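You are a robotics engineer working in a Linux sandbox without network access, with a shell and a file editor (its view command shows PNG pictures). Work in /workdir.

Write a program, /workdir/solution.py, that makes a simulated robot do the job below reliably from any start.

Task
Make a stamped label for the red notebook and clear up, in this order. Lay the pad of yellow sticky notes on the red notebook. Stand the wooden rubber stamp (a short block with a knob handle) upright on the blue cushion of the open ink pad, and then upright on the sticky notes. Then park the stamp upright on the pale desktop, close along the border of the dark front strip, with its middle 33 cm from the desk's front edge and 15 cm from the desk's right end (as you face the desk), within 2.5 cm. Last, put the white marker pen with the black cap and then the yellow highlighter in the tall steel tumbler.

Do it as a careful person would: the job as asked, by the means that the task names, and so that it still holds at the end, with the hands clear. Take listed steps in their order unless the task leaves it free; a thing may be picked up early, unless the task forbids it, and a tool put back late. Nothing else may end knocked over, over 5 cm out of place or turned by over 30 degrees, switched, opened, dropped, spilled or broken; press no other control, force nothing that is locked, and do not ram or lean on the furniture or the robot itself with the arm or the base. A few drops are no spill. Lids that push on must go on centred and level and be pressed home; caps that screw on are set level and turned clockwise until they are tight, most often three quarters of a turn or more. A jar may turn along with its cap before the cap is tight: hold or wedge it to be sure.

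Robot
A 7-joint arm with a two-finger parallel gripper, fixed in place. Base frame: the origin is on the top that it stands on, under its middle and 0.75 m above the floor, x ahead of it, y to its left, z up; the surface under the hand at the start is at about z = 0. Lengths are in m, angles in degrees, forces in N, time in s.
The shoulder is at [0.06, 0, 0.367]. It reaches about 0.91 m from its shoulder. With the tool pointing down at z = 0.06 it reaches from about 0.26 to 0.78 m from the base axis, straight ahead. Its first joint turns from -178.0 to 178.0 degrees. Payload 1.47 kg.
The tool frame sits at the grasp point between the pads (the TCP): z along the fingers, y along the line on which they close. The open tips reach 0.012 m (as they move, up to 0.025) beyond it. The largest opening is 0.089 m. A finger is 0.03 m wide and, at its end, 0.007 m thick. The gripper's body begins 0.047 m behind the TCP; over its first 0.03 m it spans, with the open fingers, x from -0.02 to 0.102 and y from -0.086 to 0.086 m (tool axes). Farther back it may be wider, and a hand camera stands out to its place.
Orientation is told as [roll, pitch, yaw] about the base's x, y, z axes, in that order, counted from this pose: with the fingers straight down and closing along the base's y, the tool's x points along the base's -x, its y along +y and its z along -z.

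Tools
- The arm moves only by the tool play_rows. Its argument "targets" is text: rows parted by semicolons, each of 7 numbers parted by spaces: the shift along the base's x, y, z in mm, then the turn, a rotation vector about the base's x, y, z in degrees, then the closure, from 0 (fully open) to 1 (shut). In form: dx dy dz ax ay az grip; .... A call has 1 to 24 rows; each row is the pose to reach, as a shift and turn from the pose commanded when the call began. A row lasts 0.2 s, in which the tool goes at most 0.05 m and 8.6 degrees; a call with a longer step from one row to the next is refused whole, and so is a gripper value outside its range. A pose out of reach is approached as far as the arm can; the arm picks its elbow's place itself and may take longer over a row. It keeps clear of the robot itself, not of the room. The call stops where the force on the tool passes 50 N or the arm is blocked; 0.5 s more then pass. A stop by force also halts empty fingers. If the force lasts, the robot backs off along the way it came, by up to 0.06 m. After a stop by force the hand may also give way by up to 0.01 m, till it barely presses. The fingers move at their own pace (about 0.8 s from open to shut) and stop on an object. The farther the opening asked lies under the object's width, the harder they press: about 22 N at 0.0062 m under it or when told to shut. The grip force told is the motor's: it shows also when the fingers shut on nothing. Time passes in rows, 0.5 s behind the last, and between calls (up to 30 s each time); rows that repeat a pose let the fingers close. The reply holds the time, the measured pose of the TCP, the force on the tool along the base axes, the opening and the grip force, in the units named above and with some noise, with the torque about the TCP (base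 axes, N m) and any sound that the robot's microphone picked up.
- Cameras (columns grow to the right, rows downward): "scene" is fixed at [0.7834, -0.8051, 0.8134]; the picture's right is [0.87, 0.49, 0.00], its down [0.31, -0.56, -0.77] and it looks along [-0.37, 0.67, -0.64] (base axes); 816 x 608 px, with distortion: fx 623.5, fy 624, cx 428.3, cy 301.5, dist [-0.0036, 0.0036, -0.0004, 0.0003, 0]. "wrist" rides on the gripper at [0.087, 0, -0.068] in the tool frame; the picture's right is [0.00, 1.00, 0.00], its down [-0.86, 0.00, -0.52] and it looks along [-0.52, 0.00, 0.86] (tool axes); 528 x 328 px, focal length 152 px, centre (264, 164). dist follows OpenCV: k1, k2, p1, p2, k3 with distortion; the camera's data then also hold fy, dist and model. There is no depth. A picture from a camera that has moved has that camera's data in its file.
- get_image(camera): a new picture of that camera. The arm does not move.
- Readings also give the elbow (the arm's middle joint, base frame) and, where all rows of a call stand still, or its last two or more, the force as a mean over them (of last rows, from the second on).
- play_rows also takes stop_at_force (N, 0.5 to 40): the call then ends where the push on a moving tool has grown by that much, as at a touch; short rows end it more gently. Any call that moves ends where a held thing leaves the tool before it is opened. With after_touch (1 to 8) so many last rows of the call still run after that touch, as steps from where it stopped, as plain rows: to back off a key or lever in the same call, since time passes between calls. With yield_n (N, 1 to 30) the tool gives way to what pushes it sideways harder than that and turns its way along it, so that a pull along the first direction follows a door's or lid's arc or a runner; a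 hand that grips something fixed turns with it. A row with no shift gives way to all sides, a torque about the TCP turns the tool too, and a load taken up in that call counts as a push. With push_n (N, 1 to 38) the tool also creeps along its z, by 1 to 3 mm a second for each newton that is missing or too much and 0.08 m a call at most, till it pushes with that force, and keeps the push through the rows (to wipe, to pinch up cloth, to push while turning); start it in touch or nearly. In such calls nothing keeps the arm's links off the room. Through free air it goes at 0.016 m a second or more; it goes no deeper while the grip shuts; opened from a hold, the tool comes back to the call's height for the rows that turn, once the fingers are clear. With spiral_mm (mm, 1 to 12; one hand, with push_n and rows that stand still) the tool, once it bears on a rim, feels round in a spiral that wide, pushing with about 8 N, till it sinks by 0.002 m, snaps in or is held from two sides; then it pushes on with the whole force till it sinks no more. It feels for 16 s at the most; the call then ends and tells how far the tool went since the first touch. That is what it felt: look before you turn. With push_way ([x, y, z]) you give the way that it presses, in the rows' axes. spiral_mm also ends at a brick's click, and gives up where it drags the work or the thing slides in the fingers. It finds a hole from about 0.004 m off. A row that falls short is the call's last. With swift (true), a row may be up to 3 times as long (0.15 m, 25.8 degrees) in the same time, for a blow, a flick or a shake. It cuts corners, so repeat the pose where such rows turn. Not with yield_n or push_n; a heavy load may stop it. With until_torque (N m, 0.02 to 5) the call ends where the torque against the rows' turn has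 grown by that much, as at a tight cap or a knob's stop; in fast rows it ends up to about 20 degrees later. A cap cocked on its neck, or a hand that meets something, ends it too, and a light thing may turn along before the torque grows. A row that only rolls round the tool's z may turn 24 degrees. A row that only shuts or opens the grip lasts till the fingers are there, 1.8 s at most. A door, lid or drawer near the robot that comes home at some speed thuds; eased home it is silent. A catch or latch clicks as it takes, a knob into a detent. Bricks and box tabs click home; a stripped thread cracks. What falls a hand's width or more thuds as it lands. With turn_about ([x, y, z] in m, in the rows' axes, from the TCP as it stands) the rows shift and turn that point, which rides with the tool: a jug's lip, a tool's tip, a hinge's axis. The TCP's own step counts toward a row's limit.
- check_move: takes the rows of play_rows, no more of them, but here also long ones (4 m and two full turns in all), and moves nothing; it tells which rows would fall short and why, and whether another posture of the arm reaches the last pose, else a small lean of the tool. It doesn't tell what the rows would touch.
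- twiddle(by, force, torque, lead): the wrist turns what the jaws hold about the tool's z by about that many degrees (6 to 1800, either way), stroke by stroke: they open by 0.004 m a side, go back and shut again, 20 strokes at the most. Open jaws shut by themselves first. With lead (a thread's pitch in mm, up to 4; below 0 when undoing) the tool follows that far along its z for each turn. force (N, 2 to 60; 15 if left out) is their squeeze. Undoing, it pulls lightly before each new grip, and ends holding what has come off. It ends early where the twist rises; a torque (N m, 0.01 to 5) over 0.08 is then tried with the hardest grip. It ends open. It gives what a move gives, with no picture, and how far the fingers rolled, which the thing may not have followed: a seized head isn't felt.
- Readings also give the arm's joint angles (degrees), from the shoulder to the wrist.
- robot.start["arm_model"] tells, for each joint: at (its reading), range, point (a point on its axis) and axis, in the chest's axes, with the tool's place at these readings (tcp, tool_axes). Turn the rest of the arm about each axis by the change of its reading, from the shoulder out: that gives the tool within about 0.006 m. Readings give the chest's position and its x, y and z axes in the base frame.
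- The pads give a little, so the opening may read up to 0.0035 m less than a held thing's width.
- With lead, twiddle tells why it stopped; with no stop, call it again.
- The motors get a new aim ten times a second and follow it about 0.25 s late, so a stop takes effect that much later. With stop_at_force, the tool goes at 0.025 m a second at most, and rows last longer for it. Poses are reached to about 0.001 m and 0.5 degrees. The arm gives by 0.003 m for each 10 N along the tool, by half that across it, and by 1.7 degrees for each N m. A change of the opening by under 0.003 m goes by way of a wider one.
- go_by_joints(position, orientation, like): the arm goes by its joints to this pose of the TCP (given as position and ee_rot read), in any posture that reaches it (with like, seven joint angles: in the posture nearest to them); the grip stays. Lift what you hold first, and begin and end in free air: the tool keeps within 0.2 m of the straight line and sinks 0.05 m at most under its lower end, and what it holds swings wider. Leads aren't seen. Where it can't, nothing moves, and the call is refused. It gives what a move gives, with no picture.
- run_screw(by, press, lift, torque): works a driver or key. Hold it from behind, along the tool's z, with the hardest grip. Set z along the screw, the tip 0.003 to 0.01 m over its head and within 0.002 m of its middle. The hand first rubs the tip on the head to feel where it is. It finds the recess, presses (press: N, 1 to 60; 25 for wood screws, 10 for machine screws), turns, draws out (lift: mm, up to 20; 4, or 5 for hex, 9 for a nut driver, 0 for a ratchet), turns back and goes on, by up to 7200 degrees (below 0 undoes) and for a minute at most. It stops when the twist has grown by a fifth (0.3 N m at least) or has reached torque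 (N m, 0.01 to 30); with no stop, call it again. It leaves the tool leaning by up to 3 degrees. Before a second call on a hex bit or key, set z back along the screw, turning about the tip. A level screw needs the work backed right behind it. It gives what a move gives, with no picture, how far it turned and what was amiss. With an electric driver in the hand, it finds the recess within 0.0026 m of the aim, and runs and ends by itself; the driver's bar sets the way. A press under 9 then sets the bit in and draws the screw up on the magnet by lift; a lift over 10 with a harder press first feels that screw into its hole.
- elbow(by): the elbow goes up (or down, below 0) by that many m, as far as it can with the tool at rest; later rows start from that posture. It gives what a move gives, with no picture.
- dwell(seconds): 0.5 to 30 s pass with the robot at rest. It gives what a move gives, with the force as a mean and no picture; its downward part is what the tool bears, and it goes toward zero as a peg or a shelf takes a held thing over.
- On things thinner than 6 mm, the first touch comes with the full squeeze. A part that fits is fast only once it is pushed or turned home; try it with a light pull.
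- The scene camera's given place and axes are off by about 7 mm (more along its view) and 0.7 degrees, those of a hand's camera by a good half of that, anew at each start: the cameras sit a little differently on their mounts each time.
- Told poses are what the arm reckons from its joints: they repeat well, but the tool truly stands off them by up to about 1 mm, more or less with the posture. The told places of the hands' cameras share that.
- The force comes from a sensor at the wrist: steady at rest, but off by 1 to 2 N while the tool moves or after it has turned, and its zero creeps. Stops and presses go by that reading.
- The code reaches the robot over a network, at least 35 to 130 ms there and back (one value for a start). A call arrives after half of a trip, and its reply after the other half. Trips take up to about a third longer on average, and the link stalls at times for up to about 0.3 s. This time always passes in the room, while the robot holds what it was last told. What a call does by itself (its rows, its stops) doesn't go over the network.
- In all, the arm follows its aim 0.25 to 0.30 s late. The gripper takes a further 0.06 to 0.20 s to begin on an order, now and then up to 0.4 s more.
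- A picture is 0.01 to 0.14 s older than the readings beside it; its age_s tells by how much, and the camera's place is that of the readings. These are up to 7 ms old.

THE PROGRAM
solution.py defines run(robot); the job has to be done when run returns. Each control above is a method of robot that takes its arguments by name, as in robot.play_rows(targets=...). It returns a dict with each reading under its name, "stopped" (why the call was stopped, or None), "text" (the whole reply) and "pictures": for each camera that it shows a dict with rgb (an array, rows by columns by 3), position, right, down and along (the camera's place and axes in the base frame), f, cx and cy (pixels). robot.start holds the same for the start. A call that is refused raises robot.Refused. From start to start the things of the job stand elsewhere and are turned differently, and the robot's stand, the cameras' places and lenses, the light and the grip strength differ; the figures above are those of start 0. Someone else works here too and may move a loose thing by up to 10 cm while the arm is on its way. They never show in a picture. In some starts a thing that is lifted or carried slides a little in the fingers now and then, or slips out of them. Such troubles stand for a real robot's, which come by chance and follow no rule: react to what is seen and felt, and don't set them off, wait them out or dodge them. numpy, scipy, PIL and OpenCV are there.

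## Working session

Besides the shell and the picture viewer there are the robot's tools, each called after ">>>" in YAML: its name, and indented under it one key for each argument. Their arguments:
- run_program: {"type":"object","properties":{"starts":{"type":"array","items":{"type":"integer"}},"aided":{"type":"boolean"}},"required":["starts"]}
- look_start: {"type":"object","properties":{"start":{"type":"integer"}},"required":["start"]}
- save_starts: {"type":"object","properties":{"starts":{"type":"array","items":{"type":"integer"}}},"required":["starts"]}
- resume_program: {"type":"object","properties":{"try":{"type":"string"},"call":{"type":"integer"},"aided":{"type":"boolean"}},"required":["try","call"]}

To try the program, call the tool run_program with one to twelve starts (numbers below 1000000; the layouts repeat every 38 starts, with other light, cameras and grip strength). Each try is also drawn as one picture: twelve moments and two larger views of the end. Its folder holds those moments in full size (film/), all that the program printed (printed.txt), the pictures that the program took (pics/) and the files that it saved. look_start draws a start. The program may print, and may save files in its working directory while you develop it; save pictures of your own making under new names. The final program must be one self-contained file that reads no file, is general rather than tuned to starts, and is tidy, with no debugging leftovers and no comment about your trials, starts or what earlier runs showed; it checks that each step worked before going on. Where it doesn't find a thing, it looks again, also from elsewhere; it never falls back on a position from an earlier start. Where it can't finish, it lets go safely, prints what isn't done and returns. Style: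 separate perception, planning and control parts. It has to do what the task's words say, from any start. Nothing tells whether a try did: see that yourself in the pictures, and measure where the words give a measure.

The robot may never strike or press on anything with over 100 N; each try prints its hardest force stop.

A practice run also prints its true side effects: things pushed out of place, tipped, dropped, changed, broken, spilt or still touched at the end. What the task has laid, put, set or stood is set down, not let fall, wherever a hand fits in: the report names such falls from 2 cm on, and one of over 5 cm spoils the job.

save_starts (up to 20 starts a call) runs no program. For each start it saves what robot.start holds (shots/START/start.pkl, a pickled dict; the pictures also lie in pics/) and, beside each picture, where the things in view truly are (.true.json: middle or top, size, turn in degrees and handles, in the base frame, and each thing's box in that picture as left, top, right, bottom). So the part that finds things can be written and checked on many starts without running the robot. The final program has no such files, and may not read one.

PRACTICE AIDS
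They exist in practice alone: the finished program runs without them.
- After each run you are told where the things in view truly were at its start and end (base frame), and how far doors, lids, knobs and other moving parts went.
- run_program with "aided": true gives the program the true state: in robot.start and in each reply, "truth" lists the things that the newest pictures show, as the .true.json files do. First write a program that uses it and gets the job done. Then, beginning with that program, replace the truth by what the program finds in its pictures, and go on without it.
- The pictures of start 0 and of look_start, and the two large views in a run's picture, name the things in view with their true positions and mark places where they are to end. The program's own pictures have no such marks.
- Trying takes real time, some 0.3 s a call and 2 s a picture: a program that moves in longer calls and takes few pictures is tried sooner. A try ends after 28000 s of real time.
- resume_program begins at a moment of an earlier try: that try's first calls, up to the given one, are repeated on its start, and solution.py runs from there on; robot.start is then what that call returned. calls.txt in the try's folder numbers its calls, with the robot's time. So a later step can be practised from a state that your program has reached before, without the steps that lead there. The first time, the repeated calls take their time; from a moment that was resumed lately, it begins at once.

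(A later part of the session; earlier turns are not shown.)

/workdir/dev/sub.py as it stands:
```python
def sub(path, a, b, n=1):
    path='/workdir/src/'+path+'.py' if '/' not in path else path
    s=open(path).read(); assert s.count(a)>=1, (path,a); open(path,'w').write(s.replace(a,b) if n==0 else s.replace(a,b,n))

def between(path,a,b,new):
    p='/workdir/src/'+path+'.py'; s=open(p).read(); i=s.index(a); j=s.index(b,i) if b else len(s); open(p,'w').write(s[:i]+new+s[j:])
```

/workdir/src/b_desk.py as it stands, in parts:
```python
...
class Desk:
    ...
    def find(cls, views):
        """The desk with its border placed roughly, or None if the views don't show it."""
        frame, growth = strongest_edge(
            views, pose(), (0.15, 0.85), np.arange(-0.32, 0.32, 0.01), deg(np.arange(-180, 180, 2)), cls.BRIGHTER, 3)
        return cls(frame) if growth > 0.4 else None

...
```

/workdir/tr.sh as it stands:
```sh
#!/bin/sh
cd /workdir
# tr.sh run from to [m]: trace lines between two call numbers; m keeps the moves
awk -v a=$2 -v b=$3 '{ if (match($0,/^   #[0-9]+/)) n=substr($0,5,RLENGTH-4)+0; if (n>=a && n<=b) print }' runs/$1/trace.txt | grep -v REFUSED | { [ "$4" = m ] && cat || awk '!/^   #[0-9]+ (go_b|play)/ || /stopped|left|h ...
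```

```bash
cd /workdir/dev; python3 - <<'EOF'
from sub import *
sub('b_desk','return cls(frame) if growth > 0.4 else None','return cls(frame) if growth > 0.25 else None')
EOF
cd ..; cat build.sh; ./build.sh dev; cat src/a_head.py
```

```text
#!/bin/sh
cd /workdir
cat src/a_head.py src/b_percept.py src/b_desk.py src/b_world.py src/c_plan.py src/c_transfer.py src/d_control.py src/e_job.py > solution.py
[ -n "$1" ] && cat dev/spy.py >> solution.py
[ "$1" = chaos ] && cat dev/chaos.py >> solution.py
python3 -c "import ast;ast.parse(open('solution.py').read())" && wc -l solution.py
2292 solution.py
"""Stamp a label for the red notebook and clear up the desk.

The file has five parts: geometry (poses and the arm's kinematics), perception
(pictures to poses of things), planning (grasps, postures and paths), control
(calls to the robot) and the job itself. Lengths are in metres and angles in
radians, except where the robot's interface asks for other units.
"""
import itertools
from dataclasses import dataclass, replace
from functools import cached_property

import cv2
import numpy as np
from scipy import ndimage
from scipy.spatial import ConvexHull
from scipy.sparse.csgraph import dijkstra
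from scipy.spatial.transform import Rotation

deg = np.radians
X, Y, Z = np.eye(3)


class Trouble(Exception):
    """A step didn't work; the caller may look again and retry."""


# =============================================================================
# Geometry
# =============================================================================

def unit(v):
    v = np.asarray(v, float)
    return v / np.maximum(np.linalg.norm(v, axis=-1, keepdims=True), 1e-12)


def dot(a, b):
    return np.einsum("...i,...i->...", a, b)


def wrap(angle, period=2 * np.pi):
    return (angle + period / 2) % period - period / 2


def heading(angle):
    """Level unit vector(s) at an angle from the x axis."""
    return np.stack([np.cos(angle), np.sin(angle), np.zeros_like(angle, float)], -1)


def bearing(v):
    return np.arctan2(v[..., 1], v[..., 0])


def pose(place=(0, 0, 0), axes=None):
    matrix = np.eye(4)
    matrix[:3, 3] = place
    if axes is not None:
        matrix[:3, :3] = axes
    return matrix


def turn(axis, angle):
    """Pose that turns about an axis through the origin."""
    return pose(axes=Rotation.from_rotvec(np.asarray(axis, float) * angle).as_matrix())


def level_pose(x, y, z, yaw):
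    return pose((x, y, z)) @ turn(Z, yaw)


def yaw_of(matrix):
    return bearing(matrix[..., :3, 0])


def shifted(matrix, shift):
    moved = np.array(matrix, float)
    moved[..., :3, 3] += shift
    return moved


def apply(matrix, points):
    """Points (n, 3) carried by one pose or by a stack of poses."""
    return points @ np.swapaxes(matrix[..., :3, :3], -1, -2) + matrix[..., None, :3, 3]


def pose_gap(a, b):
    """Distance and angle between two poses."""
    angle = Rotation.from_matrix(a[:3, :3] @ b[:3, :3].T).magnitude()
    return np.linalg.norm(a[:3, 3] - b[:3, 3]), angle


def tool_pose(place, azimuth, tilt=0.0, roll=0.0):
    """Tool pointing down, tilted towards an azimuth with the camera on top, then rolled."""
    down = pose(axes=np.diag([1.0, -1.0, -1.0]))
    return pose(place) @ turn(Z, azimuth) @ turn(Y, -tilt) @ down @ turn(Z, roll)


class Arm:
    """Forward and inverse kinematics, with joints signed as the robot reads them."""

    UPPER, UPPER_OFFSET = 0.293, 0.0525
    FORE, FORE_OFFSET = 0.3425, 0.0775
    HAND, HAND_OFFSET = 0.247, 0.076
    LEAST_BEND = deg(4)
    WRIST_ANGLES = deg(np.arange(0, 360, 2.0))

    def __init__(self, start):
        model = start["arm_model"]
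        self.shoulder = np.add(start["chest position"], model["point"][0])
        self.limits = deg(model["range"])
        self.links = [
            pose(offset) @ turn(X, deg(twist)) for offset, twist in (
                (self.shoulder, 0), ((0, 0, 0), -90), ((0, -self.UPPER, 0), 90),
                ((self.UPPER_OFFSET, 0, 0), 90), ((self.FORE_OFFSET, -self.FORE, 0), 90),
                ((0, 0, 0), 90), ((self.HAND_OFFSET, self.HAND, 0), -90))]

    def frames(self, joints):
        """Poses (..., 7, 4, 4) of the links; the last one is the tool's."""
        angles = np.array(joints, float)
        angles[..., 3] = np.pi - angles[..., 3]
        spins = np.zeros(angles.shape + (4, 4))
        spins[..., 0, 0] = spins[..., 1, 1] = np.cos(angles)
        spins[..., 1, 0] = np.sin(angles)
        spins[..., 0, 1] = -spins[..., 1, 0]
        spins[..., 2, 2] = spins[..., 3, 3] = 1
        frames, frame = [], np.eye(4)
        for k, link in enumerate(self.links):
            frame = frame @ link @ spins[..., k, :, :]
            frames.append(frame)
        return np.stack(frames, -3)

    def tool(self, joints):
        return self.frames(joints)[..., 6, :, :]

    def outward(self, place):
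        """Azimuth of a place as seen from the shoulder."""
        return bearing(np.asarray(place) - self.shoulder)

    def _triangle(self, wrist):
        """Line from shoulder to wrist, its normals, and the two links' angles to it."""
        upper = np.hypot(self.UPPER, self.UPPER_OFFSET)
        fore = np.hypot(self.FORE, self.FORE_OFFSET)
        span = np.linalg.norm(wrist - self.shoulder, axis=-1)
        line = (wrist - self.shoulder) / span[..., None]
        up = unit(Z - line * line[..., 2:])
        at_shoulder = np.arccos((upper ** 2 + span ** 2 - fore ** 2) / (2 * upper * span))
        at_wrist = np.arccos((fore ** 2 + span ** 2 - upper ** 2) / (2 * fore * span))
        at_wrist[at_shoulder + at_wrist < self.LEAST_BEND] = np.nan
        return (line, up, np.cross(line, up),
                at_shoulder + np.arctan2(self.UPPER_OFFSET, self.UPPER),
                at_wrist + np.arctan2(self.FORE_OFFSET, self.FORE))

    @np.errstate(invalid="ignore")
    def postures(self, tools, swivels=None):
        """Joint angles (n, m, 7) and elbow swivels (n, m) for n tool poses; nan where none.

        The last joint's angle is swept. With swivels, only the postures nearest
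        to these elbow angles are kept, for either way round of the wrist.
        """
        x, y, z, place = (tools[:, None, :3, k] for k in range(4))
        last = np.broadcast_to(np.tile(self.WRIST_ANGLES, 2), (len(tools), 2 * len(self.WRIST_ANGLES)))
        side = np.broadcast_to(np.repeat([1.0, -1.0], len(self.WRIST_ANGLES)), last.shape)

        def solve():
            offset = np.cos(last)[..., None] * x - np.sin(last)[..., None] * y
            axis6 = np.cross(offset, z)
            triangle = self._triangle(place - self.HAND * z - self.HAND_OFFSET * offset)
            line, up, across, _, fore_angle = triangle
            a, b = dot(up, axis6), dot(across, axis6)
            spread = np.arccos(dot(line, axis6) / np.tan(fore_angle) / np.hypot(a, b))
            return axis6, triangle, wrap(np.arctan2(b, a) + side * spread)

        axis6, (line, up, across, upper_angle, fore_angle), swivel = solve()
        if swivels is not None:
            wanted = np.tile(swivels, 2)[:, None]
            ways = np.repeat([1.0, -1.0], len(swivels))[:, None]

            def nearest(miss):
                return np.argmin(np.nan_to_num(miss, nan=9), -1)[..., None]

            miss = np.where(side[:, None] == ways, abs(swivel[:, None] - wanted), np.nan)
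            finer = last[0][nearest(miss)] + deg(np.linspace(-1, 1, 9))
            last, side = finer.reshape(len(tools), -1), np.repeat(ways, 9)
            miss = abs(solve()[2].reshape(finer.shape) - wanted)
            last, side = np.take_along_axis(finer, nearest(miss), -1)[..., 0], ways[:, 0]
            axis6, (line, up, across, upper_angle, fore_angle), swivel = solve()

        bulge = np.cos(swivel)[..., None] * up + np.sin(swivel)[..., None] * across
        axis3 = np.cos(upper_angle)[..., None] * line + np.sin(upper_angle)[..., None] * bulge
        axis5 = np.cos(fore_angle)[..., None] * line - np.sin(fore_angle)[..., None] * bulge
        axis4 = np.cross(bulge, line)
        axis2 = unit(np.cross(Z, axis3))
        axis2 = np.where(dot(axis2, axis4)[..., None] < 0, -axis2, axis2)

        def between(a, b, axis):
            return np.arctan2(dot(np.cross(a, b), axis), dot(a, b))

        joints = np.stack([
            between(Y, axis2, Z), between(Z, axis3, axis2), between(axis2, axis4, axis3),
            upper_angle + fore_angle, between(axis4, axis6, axis5), between(axis5, z, axis6),
            wrap(last)], -1)
        joints[~(self.leeway(joints) > 0)] = np.nan
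        return joints, swivel

    def leeway(self, joints):
        """Smallest angle that is left to any joint's end."""
        return np.minimum(joints - self.limits[:, 0], self.limits[:, 1] - joints).min(-1)

    def bend(self, joints):
        """How far the elbow is from being stretched."""
        return (joints[..., 3] - np.arctan2(self.UPPER_OFFSET, self.UPPER)
                - np.arctan2(self.FORE_OFFSET, self.FORE))

    def nearest(self, tool, joints):
        """The posture for a tool pose that is nearest to the given joint angles, or None."""
        options = self.postures(tool[None])[0][0]
        effort = np.linalg.norm(options - joints, axis=1)
        return None if np.isnan(effort).all() else options[np.nanargmin(effort)]


# Shapes. A thing's frame has its origin in the middle of its foot, x along its
# length and z up; a pen's origin is its middle, with x towards the cap.

NOTES, NOTEBOOK, CUSHION, STAMP = "sticky notes", "notebook", "ink pad", "rubber stamp"
MARKER, HIGHLIGHTER, TUMBLER = "marker pen", "highlighter", "steel tumbler"
PENS = (MARKER, HIGHLIGHTER)
SIZE = {
    NOTES: (0.076, 0.076, 0.010), NOTEBOOK: (0.155, 0.210, 0.013), CUSHION: (0.096, 0.058, 0.014),
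    STAMP: (0.060, 0.028, 0.078), MARKER: (0.135, 0.018, 0.018), HIGHLIGHTER: (0.122, 0.017, 0.017),
    TUMBLER: (0.072, 0.072, 0.160),
}
SYMMETRY = {NOTES: 90, NOTEBOOK: 180, STAMP: 180, TUMBLER: 10}
BLOCK_HEIGHT, KNOB_HEIGHT, KNOB_RADIUS = 0.021, 0.064, 0.015
BLOCK = (*SIZE[STAMP][:2], BLOCK_HEIGHT)
CASE_HALF, LID_OFFSET, LID_FLOOR, LID_RIM = (0.054, 0.036), 0.072, 0.005, 0.012
TUMBLER_BORE, TUMBLER_FLOOR = 0.031, 0.007
FULL_OPENING, FINGER_HALF_WIDTH = 0.089, 0.015
OPEN_WIDTH = {NOTES: FULL_OPENING, STAMP: 0.062, MARKER: 0.036, HIGHLIGHTER: 0.036}
HELD_WIDTH = {NOTES: 0.076, STAMP: 0.030, MARKER: 0.018, HIGHLIGHTER: 0.017}
WRIST_CAMERA = np.array([0.087, 0, -0.068])


def beads(path, radius, spacing):
    """Spheres (x, y, z, radius) strung along a polyline."""
    path = np.asarray(path, float)
    centres = [path[:1]]
    for a, b in zip(path, path[1:]):
        centres.append(np.linspace(a, b, int(np.ceil(np.linalg.norm(b - a) / spacing)) + 1)[1:])
    centres = np.vstack(centres)
    return np.column_stack([centres, np.full(len(centres), radius)])


def carried(matrix, spheres):
    """Spheres moved by one pose or by a stack of poses."""
    centres = apply(matrix, spheres[:, :3])
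    return np.concatenate([centres, np.broadcast_to(spheres[:, 3:], centres.shape[:-1] + (1,))], -1)


LINK_SPHERES = [
    beads([(0, 0, -0.23), (0, 0, 0)], 0.053, 0.046),
    beads([(0, 0, 0.08), (0, -0.11, 0.08), (0, -0.11, 0), (0, -0.21, 0)], 0.050, 0.055),
    beads([(0, 0, -0.04), (0.0525, 0, 0)], 0.048, 0.07),
    beads([(0, 0, 0.07), (0.0775, -0.07, 0.07), (0.0775, -0.08, 0), (0.0775, -0.16, 0)], 0.046, 0.04),
    np.vstack([beads([(0, 0, -0.14)], 0.042, 1),
               beads([(0, 0.03, -0.1), (0, 0.06, -0.07), (0, 0.06, 0)], 0.033, 0.035)]),
    beads([(0, 0, 0.03), (0, 0, -0.01), (0.076, -0.005, 0), (0.076, 0.085, 0)], 0.043, 0.04),
]


def fingertip(opening):
    """How far the fingers' ends reach beyond the TCP; they ride on swinging links."""
    return np.sqrt(0.055 ** 2 - (opening / 2 - 0.009) ** 2) - 0.030


def finger_spheres(opening):
    tip, face = fingertip(opening), opening / 2
    finger = [(x, face + 0.0035, tip - back, 0.0035)
              for x in (-0.0115, 0, 0.0115) for back in (0.0035, 0.011)]
    finger += [(x, face + 0.007, tip - back, 0.007) for x in (-0.008, 0.008) for back in (0.021, 0.032)]
    finger += [(0, face + 0.011, tip - 0.046, 0.014), (0, face + 0.02, tip - 0.059, 0.013),
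               (0, face + 0.029, tip - 0.074, 0.013)]
    return np.vstack([finger, np.multiply(finger, (1, -1, 1, 1))])


PALM_SPHERES = np.array(
    [(x, y, -0.055, 0.009) for x in (-0.013, 0.013) for y in np.linspace(-0.045, 0.045, 7)]
    + [(0, y, z, r) for z, r in ((-0.082, 0.031), (-0.12, 0.04)) for y in (-0.022, 0.022)]
    + [(0.087, 0, -0.072, 0.023), (0.06, 0, -0.097, 0.014), (-0.038, 0, -0.105, 0.028),
       (0, -0.042, -0.162, 0.017)])


def hand_spheres(opening):
    return np.vstack([finger_spheres(opening), PALM_SPHERES])


def thing_spheres(name):
    """Spheres that fill a thing which can be carried."""
    length, width, height = SIZE[name]
    if name in PENS:
        end = (length - width) / 2
        return beads([(-end, 0, 0), (end, 0, 0)], width / 2, 0.015)
    radius = min(height, BLOCK_HEIGHT) / 2
    spheres = [(x * (length / 2 - radius / 2), y * (width / 2 - radius / 2), radius, radius)
               for x in (-1, 0, 1) for y in (-1, 1)]
    if name == STAMP:
        spheres += [(0, 0, 0.04, 0.011), (0, 0, KNOB_HEIGHT, KNOB_RADIUS)]
    return np.array(spheres)


def gripped(name, place, tool, width):
    """A thing's pose in the tool's frame once the fingers have drawn it to their middle, and where they touch it."""
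    in_hand, contact = np.linalg.inv(tool) @ place, (fingertip(width) - 0.008) * Z
    middle = np.zeros(3)
    if name == STAMP:
        knob, middle = apply(in_hand, KNOB_HEIGHT * Z[None])[0], BLOCK_HEIGHT / 2 * Z
        if np.linalg.norm(knob - contact) < 0.025:
            return shifted(in_hand, -knob[1] * Y), knob * (1, 0, 1)
    axis = in_hand[:3, 0 if name in PENS else np.abs(in_hand[1, :3]).argmax()]
    spin = Rotation.align_vectors(axis * ((1, 0, 1) if name in PENS else (0, 1, 0)), axis)[0].as_matrix()
    in_hand = pose(contact, spin) @ pose(-contact) @ in_hand
    return shifted(in_hand, -apply(in_hand, middle[None])[0, 1] * Y), contact


@dataclass
class Prism:
    """Upright obstacle: a rectangle grown by a radius, between two heights, maybe bored out."""
    frame: np.ndarray
    half: tuple
    radius: float
    bottom: float
    top: float
    bore: float = 0.0

    def distance(self, points):
        offset = points[..., :2] - self.frame[:2, 3]
        local = np.abs(offset @ heading(yaw_of(self.frame) + np.array([0, np.pi / 2]))[:, :2].T) - self.half
        outside = np.maximum(local, 0)
        across = np.hypot(outside[..., 0], outside[..., 1]) + np.minimum(np.maximum(local[..., 0], local[..., 1]), 0)
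        across = np.maximum(across - self.radius, self.bore - across) if self.bore else across - self.radius
        along = np.maximum(self.bottom - points[..., 2], points[..., 2] - self.top)
        return np.hypot(np.maximum(across, 0), np.maximum(along, 0)) + np.minimum(np.maximum(across, along), 0)


STAND = [
    Prism(pose((0, 0.0475, 0)), (0.135, 0.1775), 0.013, 0.057, 0.113),
    Prism(pose(), (0, 0), 0.11, 0.0, 0.07),
    Prism(pose((-0.10, 0.175, 0)), (0, 0), 0.035, 0.10, 2.0),
]
```

>>> run_program:
  starts: [113,114,115,116,117,118,119,120,121,122,124,125]
  aided: true

```text
start 113: the program ran to its end; ended at 283 s after 163 calls; force stops 0; side effects: none; picture: runs/026_start113/film.png
truly, at the start (base frame, m): sticky notes middle [0.799, -0.343, 0.005], turned -113.0 degrees; notebook middle [0.372, -0.288, 0.007], turned 139.0 degrees; rubber stamp middle [0.608, -0.193, 0.039], turned 0.0 degrees; ink pad top [0.635, 0.114, 0.014], turned 101.0 degrees; marker pen middle [0.379, -0.068, 0.009], turned 179.0 degrees; steel tumbler middle [0.558, -0.05, 0.08], turned -20.0 degrees; highlighter middle [0.183, -0.019, 0.009], turned -96.0 degrees
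truly, at the end (base frame, m): sticky notes middle [0.372, -0.285, 0.018], turned -41.0 degrees; notebook middle [0.372, -0.288, 0.007], turned 139.0 degrees; rubber stamp middle [0.7, -0.058, 0.039], turned 1.0 degrees; ink pad top [0.635, 0.114, 0.014], turned 101.0 degrees; marker pen middle [0.551, -0.037, 0.072], turned 105.0 degrees; steel tumbler middle [0.558, -0.05, 0.08], turned -20.0 degrees; highlighter middle [0.548, -0.066, 0.065], turned -131.0 degrees
truly, parts that move: black disc case lid turns from 0 (shut) to 170 (open) degrees: -0 at the start, -0 to -0 on the way, -0 at the end; right charger spring contact slides from 0 (shut) to 4 (open) mm: -0 at the start, -0 to -0 on the way, -0 at the end; white disc case lid turns from 0 (shut) to 170 (open) degrees: -0 at the start, -0 to -0 on the way, -0 at the end; disc write button slides from 0 (shut) to 2 (open) mm: -0 at the start, -0 to -0 on the way, -0 at the end; disc writer lid turns from 0 (shut) to 100 (open) degrees: -0 at the start, -0 to -0 on the way, -0 at the end; left charger spring contact slides from 0 (shut) to 4 (open) mm: -0 at the start, -0 to -0 on the way, -0 at the end

start 114: the program ran to its end; ended at 272 s after 156 calls; force stops 0; side effects: none; picture: runs/026_start114/film.png
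truly, at the start (base frame, m): sticky notes middle [0.655, -0.348, 0.005], turned 160.0 degrees; notebook middle [0.453, -0.243, 0.007], turned 99.0 degrees; rubber stamp middle [0.756, -0.152, 0.039], turned 0.0 degrees; ink pad top [0.713, 0.104, 0.014], turned -150.0 degrees; marker pen middle [0.375, 0.082, 0.009], turned -151.0 degrees; steel tumbler middle [0.516, 0.063, 0.08], turned 106.0 degrees; highlighter middle [0.139, -0.174, 0.009], turned -82.0 degrees
truly, at the end (base frame, m): sticky notes middle [0.453, -0.239, 0.018], turned -80.0 degrees; notebook middle [0.453, -0.243, 0.007], turned 99.0 degrees; rubber stamp middle [0.747, -0.06, 0.039], turned 180.0 degrees; ink pad top [0.712, 0.104, 0.014], turned -150.0 degrees; marker pen middle [0.515, 0.061, 0.072], turned -62.0 degrees; steel tumbler middle [0.516, 0.063, 0.08], turned 106.0 degrees; highlighter middle [0.504, 0.075, 0.065], turned 94.0 degrees
truly, parts that move: black disc case lid turns from 0 (shut) to 170 (open) degrees: -0 at the start, -0 to -0 on the way, -0 at the end; right charger spring contact slides from 0 (shut) to 4 (open) mm: -0 at the start, -0 to -0 on the way, -0 at the end; white disc case lid turns from 0 (shut) to 170 (open) degrees: -0 at the start, -0 to -0 on the way, -0 at the end; disc write button slides from 0 (shut) to 2 (open) mm: -0 at the start, -0 to -0 on the way, -0 at the end; left charger spring contact slides from 0 (shut) to 4 (open) mm: -0 at the start, -0 to -0 on the way, -0 at the end; disc writer lid turns from 0 (shut) to 100 (open) degrees: -0 at the start, -0 to -0 on the way, -0 at the end

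start 115: the program ran to its end; ended at 249 s after 146 calls; force stops 0; side effects: none; picture: runs/026_start115/film.png
truly, at the start (base frame, m): sticky notes middle [0.614, -0.363, 0.005], turned 169.0 degrees; notebook middle [0.58, -0.176, 0.007], turned 32.0 degrees; rubber stamp middle [0.838, -0.18, 0.039], turned 0.0 degrees; ink pad top [0.697, 0.11, 0.014], turned -123.0 degrees; marker pen middle [0.559, 0.094, 0.009], turned 55.0 degrees; steel tumbler middle [0.378, 0.123, 0.08], turned 113.0 degrees; highlighter middle [0.293, -0.232, 0.009], turned 83.0 degrees; disc write button middle [0.244, 0.2, 0.032], slid to -0.0 (shut 0.0, open 0.002); disc writer lid middle [0.19, 0.293, 0.048], turned to -0.0 degrees (shut 0.0, open 100.0); battery charger middle [0.4, 0.289, 0.012], turned 0.0 degrees; rechargeable cell middle [0.467, 0.199, 0.007], turned -6.0 degrees; rechargeable cell middle [0.488, 0.184, 0.007], turned 5.0 degrees; disc writer middle [0.19, 0.286, 0.022], turned 0.0 degrees; rechargeable cell middle [0.507, 0.3, 0.007], turned 24.0 degrees; rechargeable cell middle [0.523, 0.21, 0.007], turned -9.0 degrees
truly, at the end (base frame, m): sticky notes middle [0.581, -0.174, 0.018], turned -148.0 degrees; notebook middle [0.58, -0.176, 0.007], turned 32.0 degrees; rubber stamp middle [0.8, -0.058, 0.039], turned -180.0 degrees; ink pad top [0.696, 0.109, 0.014], turned -123.0 degrees; desk right wing top [0.1, 0.02, 0.0], turned 0.0 degrees; marker pen middle [0.388, 0.125, 0.072], turned -173.0 degrees; steel tumbler middle [0.378, 0.123, 0.08], turned 113.0 degrees; highlighter middle [0.359, 0.135, 0.065], turned 110.0 degrees
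truly, parts that move: disc write button slides from 0 (shut) to 2 (open) mm: -0 at the start, -0 to -0 on the way, -0 at the end; disc writer lid turns from 0 (shut) to 100 (open) degrees: -0 at the start, -0 to -0 on the way, -0 at the end; black disc case lid turns from 0 (shut) to 170 (open) degrees: -0 at the start, -0 to -0 on the way, -0 at the end; right charger spring contact slides from 0 (shut) to 4 (open) mm: -0 at the start, -0 to -0 on the way, -0 at the end; white disc case lid turns from 0 (shut) to 170 (open) degrees: -0 at the start, -0 to -0 on the way, -0 at the end; left charger spring contact slides from 0 (shut) to 4 (open) mm: -0 at the start, -0 to -0 on the way, -0 at the end

start 116: the program ran to its end; ended at 528 s after 328 calls; force stops 0; side effects: none; picture: runs/026_start116/film.png
truly, at the start (base frame, m): sticky notes middle [0.871, -0.123, 0.005], turned 9.0 degrees; notebook middle [0.486, -0.223, 0.007], turned -63.0 degrees; rubber stamp middle [0.844, -0.247, 0.039], turned 0.0 degrees; ink pad top [0.649, 0.071, 0.014], turned -109.0 degrees; marker pen middle [0.378, 0.079, 0.009], turned 113.0 degrees; steel tumbler middle [0.524, -0.026, 0.08], turned 124.0 degrees; highlighter middle [0.159, -0.222, 0.009], turned 71.0 degrees; rechargeable cell middle [0.488, 0.184, 0.007], turned 5.0 degrees; rechargeable cell middle [0.467, 0.199, 0.007], turned -6.0 degrees
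truly, at the end (base frame, m): sticky notes middle [0.489, -0.224, 0.018], turned 117.0 degrees; notebook middle [0.486, -0.223, 0.007], turned -63.0 degrees; rubber stamp middle [0.801, -0.059, 0.039], turned -2.0 degrees; ink pad top [0.649, 0.071, 0.014], turned -108.0 degrees; desk right wing top [0.1, 0.02, 0.0], turned 0.0 degrees; marker pen middle [0.523, -0.026, 0.072], turned -59.0 degrees; steel tumbler middle [0.524, -0.026, 0.08], turned 124.0 degrees
truly, parts that move: disc write button slides from 0 (shut) to 2 (open) mm: -0 at the start, -0 to -0 on the way, -0 at the end; black disc case lid turns from 0 (shut) to 170 (open) degrees: -0 at the start, -0 to -0 on the way, -0 at the end; right charger spring contact slides from 0 (shut) to 4 (open) mm: -0 at the start, -0 to -0 on the way, -0 at the end; white disc case lid turns from 0 (shut) to 170 (open) degrees: -0 at the start, -0 to -0 on the way, -0 at the end; disc writer lid turns from 0 (shut) to 100 (open) degrees: -0 at the start, -0 to -0 on the way, -0 at the end
Trouble: the sticky notes slipped out of the fingers.
Trouble: the rubber stamp slipped out of the fingers.
Trouble: there is no way to put down the rubber stamp.
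Trouble: the highlighter slipped out of the fingers.
Trouble: the highlighter slipped out of the fingers.
Trouble: the highlighter slipped out of the fingers.

start 117: the program ran to its end; ended at 299 s after 172 calls; force stops 0; side effects: none; picture: runs/026_start117/film.png
truly, at the start (base frame, m): sticky notes middle [0.888, -0.133, 0.005], turned -98.0 degrees; notebook middle [0.556, -0.139, 0.007], turned -115.0 degrees; rubber stamp middle [0.752, -0.175, 0.039], turned 0.0 degrees; ink pad top [0.693, 0.027, 0.014], turned -3.0 degrees; desk right wing top [0.1, 0.02, 0.0], turned 0.0 degrees; marker pen middle [0.273, 0.06, 0.009], turned 151.0 degrees; steel tumbler middle [0.506, 0.037, 0.08], turned -104.0 degrees; highlighter middle [0.233, -0.301, 0.009], turned 132.0 degrees
truly, at the end (base frame, m): sticky notes middle [0.554, -0.142, 0.018], turned 145.0 degrees; notebook middle [0.556, -0.139, 0.007], turned -115.0 degrees; rubber stamp middle [0.801, -0.059, 0.039], turned 180.0 degrees; ink pad top [0.693, 0.027, 0.014], turned -3.0 degrees; desk right wing top [0.1, 0.02, 0.0], turned 0.0 degrees; marker pen middle [0.517, 0.036, 0.072], turned 170.0 degrees; steel tumbler middle [0.506, 0.037, 0.08], turned -104.0 degrees
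truly, parts that move: right charger spring contact slides from 0 (shut) to 4 (open) mm: -0 at the start, -0 to -0 on the way, -0 at the end; disc write button slides from 0 (shut) to 2 (open) mm: -0 at the start, -0 to -0 on the way, -0 at the end; white disc case lid turns from 0 (shut) to 170 (open) degrees: -0 at the start, -0 to -0 on the way, -0 at the end; black disc case lid turns from 0 (shut) to 170 (open) degrees: -0 at the start, -0 to -0 on the way, -0 at the end; left charger spring contact slides from 0 (shut) to 4 (open) mm: -0 at the start, -0 to -0 on the way, -0 at the end; disc writer lid turns from 0 (shut) to 100 (open) degrees: -0 at the start, -0 to -0 on the way, -0 at the end
Trouble: the highlighter slipped out of the fingers.

start 118: the program ran to its end; ended at 264 s after 147 calls; force stops 0; side effects: none; picture: runs/026_start118/film.png
truly, at the start (base frame, m): sticky notes middle [0.73, -0.114, 0.005], turned 157.0 degrees; notebook middle [0.536, -0.168, 0.007], turned -135.0 degrees; rubber stamp middle [0.688, -0.333, 0.039], turned 0.0 degrees; ink pad top [0.853, 0.09, 0.014], turned -114.0 degrees; desk right wing top [0.15, 0.02, 0.0], turned 0.0 degrees; marker pen middle [0.313, 0.088, 0.009], turned -140.0 degrees; steel tumbler middle [0.618, 0.112, 0.08], turned -120.0 degrees; highlighter middle [0.201, -0.196, 0.009], turned 89.0 degrees; disc write button middle [0.294, 0.2, 0.032], slid to -0.0 (shut 0.0, open 0.002)
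truly, at the end (base frame, m): sticky notes middle [0.535, -0.17, 0.018], turned 135.0 degrees; notebook middle [0.536, -0.168, 0.007], turned -135.0 degrees; rubber stamp middle [0.85, -0.059, 0.039], turned -180.0 degrees; ink pad top [0.852, 0.09, 0.014], turned -114.0 degrees; desk right wing top [0.15, 0.02, 0.0], turned 0.0 degrees; marker pen middle [0.614, 0.103, 0.072], turned -57.0 degrees; steel tumbler middle [0.618, 0.112, 0.08], turned -120.0 degrees; highlighter middle [0.606, 0.124, 0.065], turned 74.0 degrees
truly, parts that move: disc write button slides from 0 (shut) to 2 (open) mm: -0 at the start, -0 to -0 on the way, -0 at the end; black disc case lid turns from 0 (shut) to 170 (open) degrees: -0 at the start, -0 to -0 on the way, -0 at the end; right charger spring contact slides from 0 (shut) to 4 (open) mm: -0 at the start, -0 to -0 on the way, -0 at the end; left charger spring contact slides from 0 (shut) to 4 (open) mm: -0 at the start, -0 to -0 on the way, -0 at the end; white disc case lid turns from 0 (shut) to 170 (open) degrees: -0 at the start, -0 to -0 on the way, -0 at the end; disc writer lid turns from 0 (shut) to 100 (open) degrees: -0 at the start, -0 to -0 on the way, -0 at the end

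start 119: the program ran to its end; ended at 278 s after 158 calls; force stops 0; side effects: none; picture: runs/026_start119/film.png
truly, at the start (base frame, m): sticky notes middle [0.742, -0.35, 0.005], turned -91.0 degrees; notebook middle [0.571, -0.221, 0.007], turned -162.0 degrees; rubber stamp middle [0.776, -0.262, 0.039], turned 0.0 degrees; ink pad top [0.873, 0.07, 0.014], turned 82.0 degrees; desk right wing top [0.15, 0.02, 0.0], turned 0.0 degrees; marker pen middle [0.442, -0.014, 0.009], turned 179.0 degrees; steel tumbler middle [0.577, 0.017, 0.08], turned 97.0 degrees; highlighter middle [0.325, -0.083, 0.009], turned -10.0 degrees
truly, at the end (base frame, m): sticky notes middle [0.568, -0.222, 0.018], turned 8.0 degrees; notebook middle [0.571, -0.221, 0.007], turned -162.0 degrees; rubber stamp middle [0.852, -0.059, 0.039], turned 180.0 degrees; ink pad top [0.873, 0.07, 0.014], turned 82.0 degrees; desk right wing top [0.15, 0.02, 0.0], turned 0.0 degrees; marker pen middle [0.567, 0.027, 0.072], turned 113.0 degrees; steel tumbler middle [0.577, 0.017, 0.08], turned 97.0 degrees
truly, parts that move: disc write button slides from 0 (shut) to 2 (open) mm: -0 at the start, -0 to -0 on the way, -0 at the end; right charger spring contact slides from 0 (shut) to 4 (open) mm: -0 at the start, -0 to -0 on the way, -0 at the end; left charger spring contact slides from 0 (shut) to 4 (open) mm: -0 at the start, -0 to -0 on the way, -0 at the end; black disc case lid turns from 0 (shut) to 170 (open) degrees: -0 at the start, -0 to -0 on the way, -0 at the end; white disc case lid turns from 0 (shut) to 170 (open) degrees: -0 at the start, -0 to -0 on the way, -0 at the end; disc writer lid turns from 0 (shut) to 100 (open) degrees: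 -0 at the start, -0 to -0 on the way, -0 at the end

start 120: the program ran to its end; ended at 262 s after 167 calls; force stops 0; side effects: none; picture: runs/026_start120/film.png
truly, at the start (base frame, m): sticky notes middle [0.84, -0.233, 0.005], turned -35.0 degrees; notebook middle [0.642, -0.182, 0.007], turned 174.0 degrees; rubber stamp middle [0.783, -0.077, 0.039], turned 0.0 degrees; ink pad top [0.609, 0.074, 0.014], turned -164.0 degrees; marker pen middle [0.231, -0.015, 0.009], turned 64.0 degrees; steel tumbler middle [0.337, 0.128, 0.08], turned 37.0 degrees; highlighter middle [0.278, -0.16, 0.009], turned 96.0 degrees
truly, at the end (base frame, m): sticky notes middle [0.64, -0.181, 0.018], turned -106.0 degrees; notebook middle [0.642, -0.182, 0.007], turned 174.0 degrees; rubber stamp middle [0.804, -0.06, 0.039], turned 1.0 degrees; ink pad top [0.609, 0.074, 0.014], turned -164.0 degrees; desk right wing top [0.1, 0.02, 0.0], turned 0.0 degrees; marker pen middle [0.331, 0.122, 0.072], turned 87.0 degrees; steel tumbler middle [0.337, 0.128, 0.08], turned 37.0 degrees; highlighter middle [0.321, 0.137, 0.065], turned 136.0 degrees
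truly, parts that move: disc write button slides from 0 (shut) to 2 (open) mm: -0 at the start, -0 to -0 on the way, -0 at the end; black disc case lid turns from 0 (shut) to 170 (open) degrees: -0 at the start, -0 to -0 on the way, -0 at the end; right charger spring contact slides from 0 (shut) to 4 (open) mm: -0 at the start, -0 to -0 on the way, -0 at the end; white disc case lid turns from 0 (shut) to 170 (open) degrees: -0 at the start, -0 to -0 on the way, -0 at the end; disc writer lid turns from 0 (shut) to 100 (open) degrees: -0 at the start, -0 to -0 on the way, -0 at the end; left charger spring contact slides from 0 (shut) to 4 (open) mm: -0 at the start, -0 to -0 on the way, -0 at the end

start 121: the program ran to its end; ended at 258 s after 150 calls; force stops 0; side effects: none; picture: runs/026_start121/film.png
truly, at the start (base frame, m): sticky notes middle [0.754, -0.308, 0.005], turned -128.0 degrees; notebook middle [0.45, -0.2, 0.007], turned 0.0 degrees; rubber stamp middle [0.75, -0.078, 0.039], turned 0.0 degrees; ink pad top [0.789, 0.107, 0.014], turned 114.0 degrees; marker pen middle [0.433, 0.017, 0.009], turned -27.0 degrees; steel tumbler middle [0.248, 0.098, 0.08], turned -46.0 degrees; highlighter middle [0.32, -0.203, 0.009], turned -121.0 degrees
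truly, at the end (base frame, m): sticky notes middle [0.453, -0.199, 0.018], turned 0.0 degrees; notebook middle [0.45, -0.2, 0.007], turned 0.0 degrees; rubber stamp middle [0.75, -0.059, 0.039], turned 1.0 degrees; ink pad top [0.789, 0.107, 0.014], turned 114.0 degrees; steel tumbler middle [0.248, 0.098, 0.08], turned -46.0 degrees
truly, parts that move: black disc case lid turns from 0 (shut) to 170 (open) degrees: -0 at the start, -0 to -0 on the way, -0 at the end; right charger spring contact slides from 0 (shut) to 4 (open) mm: -0 at the start, -0 to -0 on the way, -0 at the end; white disc case lid turns from 0 (shut) to 170 (open) degrees: -0 at the start, -0 to -0 on the way, -0 at the end; disc write button slides from 0 (shut) to 2 (open) mm: -0 at the start, -0 to -0 on the way, -0 at the end; disc writer lid turns from 0 (shut) to 100 (open) degrees: -0 at the start, -0 to -0 on the way, -0 at the end; copy button slides from 0 (shut) to 2 (open) mm: -0 at the start, -0 to -0 on the way, -0 at the end; left charger spring contact slides from 0 (shut) to 4 (open) mm: -0 at the start, -0 to -0 on the way, -0 at the end

start 122: the program ran to its end; ended at 287 s after 170 calls; force stops 0; side effects: none; picture: runs/026_start122/film.png
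truly, at the start (base frame, m): sticky notes middle [0.599, -0.182, 0.005], turned 0.0 degrees; notebook middle [0.562, -0.339, 0.007], turned 89.0 degrees; rubber stamp middle [0.655, -0.09, 0.039], turned 0.0 degrees; ink pad top [0.623, 0.02, 0.014], turned -84.0 degrees; desk right wing top [0.1, 0.02, 0.0], turned 0.0 degrees; marker pen middle [0.342, -0.015, 0.009], turned -140.0 degrees; steel tumbler middle [0.496, 0.079, 0.08], turned 106.0 degrees; highlighter middle [0.304, 0.091, 0.009], turned 157.0 degrees
truly, at the end (base frame, m): sticky notes middle [0.563, -0.336, 0.018], turned 0.0 degrees; notebook middle [0.562, -0.339, 0.007], turned 89.0 degrees; rubber stamp middle [0.8, -0.06, 0.039], turned 180.0 degrees; ink pad top [0.623, 0.02, 0.014], turned -84.0 degrees; desk right wing top [0.1, 0.02, 0.0], turned 0.0 degrees; marker pen middle [0.494, 0.083, 0.072], turned 76.0 degrees; steel tumbler middle [0.496, 0.079, 0.08], turned 106.0 degrees; highlighter middle [0.479, 0.093, 0.065], turned 72.0 degrees
truly, parts that move: right charger spring contact slides from 0 (shut) to 4 (open) mm: -0 at the start, -0 to -0 on the way, -0 at the end; disc write button slides from 0 (shut) to 2 (open) mm: -0 at the start, -0 to -0 on the way, -0 at the end; black disc case lid turns from 0 (shut) to 170 (open) degrees: -0 at the start, -0 to -0 on the way, -0 at the end; white disc case lid turns from 0 (shut) to 170 (open) degrees: -0 at the start, -0 to -0 on the way, -0 at the end; left charger spring contact slides from 0 (shut) to 4 (open) mm: -0 at the start, -0 to -0 on the way, -0 at the end; disc writer lid turns from 0 (shut) to 100 (open) degrees: -0 at the start, -0 to -0 on the way, -0 at the end
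Trouble: the rubber stamp slipped out of the fingers.

start 124: the program ran to its end; ended at 257 s after 151 calls; force stops 0; side effects: none; picture: runs/026_start124/film.png
truly, at the start (base frame, m): sticky notes middle [0.805, -0.359, 0.005], turned -90.0 degrees; notebook middle [0.476, -0.148, 0.007], turned -74.0 degrees; rubber stamp middle [0.871, -0.23, 0.039], turned 0.0 degrees; ink pad top [0.689, 0.094, 0.014], turned -135.0 degrees; desk right wing top [0.1, 0.02, 0.0], turned 0.0 degrees; marker pen middle [0.205, -0.085, 0.009], turned 173.0 degrees; steel tumbler middle [0.452, 0.098, 0.08], turned 97.0 degrees; highlighter middle [0.428, -0.009, 0.009], turned -3.0 degrees; disc write button middle [0.244, 0.2, 0.032], slid to -0.0 (shut 0.0, open 0.002); rechargeable cell middle [0.467, 0.199, 0.007], turned -6.0 degrees; rechargeable cell middle [0.488, 0.184, 0.007], turned 5.0 degrees; disc writer lid middle [0.19, 0.293, 0.048], turned to -0.0 degrees (shut 0.0, open 100.0); battery charger middle [0.4, 0.289, 0.012], turned 0.0 degrees
truly, at the end (base frame, m): sticky notes middle [0.479, -0.152, 0.018], turned -64.0 degrees; notebook middle [0.476, -0.148, 0.007], turned -74.0 degrees; rubber stamp middle [0.798, -0.058, 0.039], turned 1.0 degrees; ink pad top [0.69, 0.094, 0.014], turned -135.0 degrees; desk right wing top [0.1, 0.02, 0.0], turned 0.0 degrees; marker pen middle [0.453, 0.096, 0.072], turned -65.0 degrees; steel tumbler middle [0.452, 0.098, 0.08], turned 97.0 degrees; highlighter middle [0.438, 0.11, 0.065], turned 100.0 degrees
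truly, parts that move: disc write button slides from 0 (shut) to 2 (open) mm: -0 at the start, -0 to -0 on the way, -0 at the end; disc writer lid turns from 0 (shut) to 100 (open) degrees: -0 at the start, -0 to -0 on the way, -0 at the end; black disc case lid turns from 0 (shut) to 170 (open) degrees: -0 at the start, -0 to -0 on the way, -0 at the end; right charger spring contact slides from 0 (shut) to 4 (open) mm: -0 at the start, -0 to -0 on the way, -0 at the end; white disc case lid turns from 0 (shut) to 170 (open) degrees: -0 at the start, -0 to -0 on the way, -0 at the end; left charger spring contact slides from 0 (shut) to 4 (open) mm: -0 at the start, -0 to -0 on the way, -0 at the end

start 125: the program ran to its end; ended at 265 s after 149 calls; force stops 0; side effects: none; picture: runs/026_start125/film.png
truly, at the start (base frame, m): sticky notes middle [0.821, -0.36, 0.005], turned -127.0 degrees; notebook middle [0.418, -0.323, 0.007], turned 79.0 degrees; rubber stamp middle [0.616, -0.021, 0.039], turned 0.0 degrees; ink pad top [0.727, 0.06, 0.014], turned 22.0 degrees; desk right wing top [0.1, 0.02, 0.0], turned 0.0 degrees; marker pen middle [0.484, -0.074, 0.009], turned -35.0 degrees; steel tumbler middle [0.233, 0.078, 0.08], turned -92.0 degrees; highlighter middle [0.233, -0.047, 0.009], turned -40.0 degrees
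truly, at the end (base frame, m): sticky notes middle [0.42, -0.32, 0.018], turned -171.0 degrees; notebook middle [0.418, -0.323, 0.007], turned 79.0 degrees; rubber stamp middle [0.801, -0.058, 0.039], turned -180.0 degrees; ink pad top [0.728, 0.06, 0.014], turned 22.0 degrees; desk right wing top [0.1, 0.02, 0.0], turned 0.0 degrees; steel tumbler middle [0.233, 0.078, 0.08], turned -93.0 degrees
truly, parts that move: right charger spring contact slides from 0 (shut) to 4 (open) mm: -0 at the start, -0 to -0 on the way, -0 at the end; disc write button slides from 0 (shut) to 2 (open) mm: -0 at the start, -0 to -0 on the way, -0 at the end; black disc case lid turns from 0 (shut) to 170 (open) degrees: -0 at the start, -0 to -0 on the way, -0 at the end; white disc case lid turns from 0 (shut) to 170 (open) degrees: -0 at the start, -0 to -0 on the way, -0 at the end; disc writer lid turns from 0 (shut) to 100 (open) degrees: -0 at the start, -0 to -0 on the way, -0 at the end; left charger spring contact slides from 0 (shut) to 4 (open) mm: -0 at the start, -0 to -0 on the way, -0 at the end
```

```bash
cd /workdir; export OMP_NUM_THREADS=1 OPENBLAS_NUM_THREADS=1; python3 dev/chk.py 026 | cut -c1-520; cat dev/chk.py; awk '{print $1,$2,$3,$4,$6,$8,$9}' /tmp/sv_25.txt | tail -22 | tr '\n' ';'
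```

```text
026_start113 | g L | g L | g L | g L | g u2 L 0.074 | g u1 E#141:hig[4,-9,2] TOUCH#143 u1 E#148:hig[3,-9,1] u1 L 0.120 cpu 90 wall 786
026_start114 | g L | g L | g L | g E#78:rub[-7,-2,0] g L | g u1 L 0.432 | g u1 L 0.094 cpu 93 wall 781
026_start115 | g L | g L | g L | g L | g u1 L 0.287 | g u1 L 0.111 cpu 87 wall 713
026_start116 | g slip g L | g slip E#61:rub[-231,30,7] E#63:rub[-231,30,7] E#65:rub[-230,29,7] u1 E#72:rub[-241,-30,24] E#74:rub[-241,-31,23] E#76:rub[-241,-31,23] u1 E#83:rub[-336,9,24] E#85:rub[-337,8,24] E#87:rub[-408,29,24] E#89:rub[-409,29,24] u2 E#94:rub[-442,-2,24] E#96:rub[-442,-2,24] u2 g [there is no way to put down the rubber st] BACK L g u1 L | g u1 L | g L | g u1 L 0.107 | g E#236:hig[6,19,28] slip 0.016 g slip 0.001 g slip 0.000 g E#291:hig[6,-26,42] u1 L 0.173 cpu 139 wall 1262
026_start117 | PULL g L | g L | g L | g L | g u1 L 0.309 | g E#139:hig[1,-1,34] slip 0.011 g u1 L 0.129 cpu 88 wall 799
026_start118 | g L | g L | g L | g L | g L 0.307 | g u1 L 0.149 cpu 88 wall 745
026_start119 | g L | g u1 L | g L | g L | g u1 L 0.194 | g TOUCH#139 u1 L snd 0.138 cpu 88 wall 829
026_start120 | g L | g L | g L | g L | g L snd 0.179 | g u1 L 0.086 cpu 83 wall 753
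026_start121 | g L | g L | g L | g L | g u1 L 0.252 | g u1 L 0.429 cpu 87 wall 741
026_start122 | g L | g L | g L | g TOUCH#87 slip g L | g u1 L 0.208 | g u1 L 0.140 cpu 93 wall 843
026_start124 | g L | g L | g L | g L | g u1 L 0.229 | g u1 L 0.115 cpu 85 wall 750
026_start125 | g L | g L | g L | g L | g u1 L 0.407 | g u1 L snd 0.121 cpu 86 wall 795
"""Compact report on runs: releases, touches, errors."""
import sys,glob,re,os
for pat in sys.argv[1:]:
  for d in sorted(glob.glob('/workdir/runs/'+pat+'*')):
    L=open(d+'/trace.txt').read().split('\n'); out=[]; ctx=''; 
    for i,l in enumerate(L):
        s=l.strip()
        if s.startswith(('grasp','bring','pull_nearer','put_back','withdraw','let_go','find','approach')): ctx=s.split()[0]
        if s.startswith('STEP'): out.append('|')
        if s.startswith('grasp'): out.append('g')
        if s.startswith('pull'): out.append('PULL')
        if s.startswith('put_back'): out.append('BACK')
        if s.startswith('let_go'): out.append('L')
        if s.startswith('CHAOS'): out.append('chaos')
        if s.startswith('Trouble'): out.append('slip' if 'slipped' in s else '['+s[9:50]+']')
        if s.startswith('changed'): out.append(s[8:])
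        if s.startswith('MOVED') and 'pen' not in s: out.append('moved:'+s[6:11])
        if 'UNSEEN' in s: out.append('u')
        m=re.match(r'#(\d+) (play|go_b).* stopped in row',s)
        if m and 'left the tool' not in s and not L[i+1].strip().startswith('let_go') and ctx not in('pull_nearer',): out.append('TOUCH#'+m.group(1))
        m=re.match(r'#(\d+) look',s)
        if m and 'UNSEEN' not in s:
            for n,e in re.findall(r'\| (\w+)[^|]*? e\[([^]]*)\]',s):
                if max(abs(int(x)) for x in e.split(','))>5: out.append('E#%s:%s[%s]'%(m.group(1),n[:3],e.replace(' ','')))
        if 'heard' in s or 'sound' in s: out.append('snd') if 'left the tool' not in s else 0
        if 'Traceback' in s or 'Error' in s: out.append('CRASH '+s)
    print(os.path.basename(d),re.sub(r'(u )+',lambda m:'u%d '%(len(m.group(0))//2),' '.join(out)),L[-2])
017_start15 n8 raw 16 1.4 3.6 border;017_start19 n7 raw 7 1.0 3.2 border;016_start10 no desk    ;016_start19 n7 raw 29 1.0 3.0 border;016_start8 n8 raw 27 2.2 4.1 border;015_start10 no desk    ;015_start19 n7 raw 58 1.4 3.0 border;015_start22 n8 raw 75 2.0 497.0 BAD;015_start35 n8 raw 54 1.0 4.5 border;015_start37 n8 raw 9 1.4 2.8 border;015_start6 n8 raw 10 2.2 4.5 border;025_start102 n8 raw 71 2.2 4.1 border;025_start103 n8 raw 71 1.0 2.8 border;025_start104 n8 raw 27 2.0 5.0 border;025_start105 n8 raw 27 2.0 6.1 border;025_start106 n7 raw 61 1.4 4.1 border;025_start107 n8 raw 41 1.0 5.0 border;025_start108 n8 raw 45 2.2 3.2 border;025_start109 n8 raw 18 2.2 3.0 border;025_start110 n8 raw 76 1.4 3.0 border;025_start112 n8 raw 39 3.2 10.8 BAD;025_start99 n8 raw 32 0.0 2.8 border;
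```

```bash
cd /workdir; ./tr.sh 026_start116 52 135 | grep -v '^adopt [^r]'; echo ----; ./tr.sh 026_start122 80 92; echo; ./tr.sh 026_start114 74 84
```

```text
#52 look w 0.5s rubber e[-2,0,0] y0/0 t0/0
#55 look w 0.4s rubber e[0,0,-2] y0/0 t1/0
bring 
#57 go_b t106.9 p[667,65,131] F[-1.0,0.6,0.1] g0.0/23 q[13,57,2,63,-23,80,139] dq9 the held thing left the tool; the commanded pose is now the  
Trouble: the rubber stamp slipped out of the fingers.
withdraw 
find rubber stamp
adopt rubber stamp e[-231,30,7] y120/-58 t106/90
#61 look w 1.2s rubber e[-231,30,7] y120/-58 t106/90
#63 look ws 2.0s rubber e[-231,30,7] y124/-58 t107/90
#65 look w 0.6s rubber e[-230,29,7] y126/-58 t107/90
approach rubber stamp
#69 look w 1.1s rubber UNSEEN e[-230,29,7] y126/-58 t107/90
find rubber stamp
adopt rubber stamp e[-241,-30,24] y19/-58 t9/90
#72 look w 1.1s rubber e[-241,-30,24] y19/-58 t9/90
#74 look ws 1.5s rubber e[-241,-31,23] y15/-58 t8/90
#76 look w 0.6s rubber e[-241,-31,23] y17/-58 t9/90
approach rubber stamp
#80 look w 0.9s rubber UNSEEN e[-240,-30,23] y17/-58 t9/90
find rubber stamp
adopt rubber stamp e[-336,9,24] y19/-58 t0/90
#83 look w 0.6s rubber e[-336,9,24] y19/-58 t0/90
#85 look ws 1.4s rubber e[-337,8,24] y24/-58 t0/90
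adopt rubber stamp e[-408,29,24] y16/-58 t0/90
#87 look w 1.1s rubber e[-408,29,24] y16/-58 t0/90
#89 look ws 1.2s rubber e[-409,29,24] y18/-58 t0/90
#91 look w 0.6s rubber UNSEEN e[-409,29,24] y18/-58 t0/90
#92 look s 0.3s rubber UNSEEN e[-409,29,24] y18/-58 t0/90
adopt rubber stamp e[-442,-2,24] y-20/-58 t0/90
#94 look w 0.5s rubber e[-442,-2,24] y-20/-58 t0/90
#96 look ws 1.0s rubber e[-442,-2,24] y-23/-58 t0/90
#98 look w 0.4s rubber UNSEEN e[-442,-2,24] y-23/-58 t0/90
#99 look s 0.4s rubber UNSEEN e[-442,-2,24] y-23/-58 t0/90
adopt rubber stamp e[-3,0,0] y122/-58 t90/90
#104 look w 1.0s rubber e[-3,-1,0] y123/-58 t90/90
approach rubber stamp
#107 look w 1.1s rubber e[-2,-1,0] y123/-58 t90/90
grasp rubber stamp
#110 look w 1.6s rubber e[-2,-1,0] y122/-58 t90/90
#113 look w 0.3s rubber e[-3,-1,1] y122/-58 t91/90
bring 
Trouble: there is no way to put down the rubber stamp.
withdraw 
put_back 
bring 
bring 
#118 look ws 0.9s rubber e[1,-1,1] y-105/75 t90/89
#121 play t210.0 p[366,-82,32] F[-0.3,0.1,0.7] g62.1/28 q[-65,39,44,137,-43,45,-149] stopped in row 13
let_go 
find rubber stamp
#125 look w 0.5s rubber e[0,-1,0] y-105/75 t90/90
approach rubber stamp
#128 look w 1.2s rubber e[1,-1,0] y-105/75 t90/90
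grasp rubber stamp
#131 look w 1.0s rubber e[1,-1,0] y-105/75 t90/90
#134 look w 0.3s rubber e[2,-1,0] y-105/75 t87/87
bring 
----
#82 look w 0.2s rubber e[0,-2,-1] y-90/-89 t1/0
bring 
#85 look ws 0.5s rubber e[-1,0,-2] y-180/-179 t0/1
#87 play t154.1 p[799,-61,104] F[-0.4,-0.1,2.0] g0.0/22 q[-6,61,0,65,9,39,-27] stopped in row 2
#88 play t155.1 p[799,-61,116] F[0.0,0.2,1.9] g0.0/20 q[-6,60,0,66,9,39,-27] stopped in row 1: the held thing left the tool; the commande 
Trouble: the rubber stamp slipped out of the fingers.
withdraw 
find rubber stamp
adopt rubber stamp e[0,0,0] y-173/-173 t0/0
#92 look w 0.9s rubber e[0,0,0] y-173/-173 t0/0

#75 look w 0.7s rubber e[-1,0,0] y-171/10 t0/0
grasp rubber stamp
adopt rubber stamp e[-7,-2,0] y-170/10 t0/0
#78 look w 0.9s rubber e[-7,-2,0] y-170/10 t0/0
find rubber stamp
#81 look w 0.5s rubber e[-4,-1,1] y-170/10 t0/0
approach rubber stamp
#83 look w 0.7s rubber e[-3,-1,1] y-170/10 t0/0
grasp rubber stamp
```

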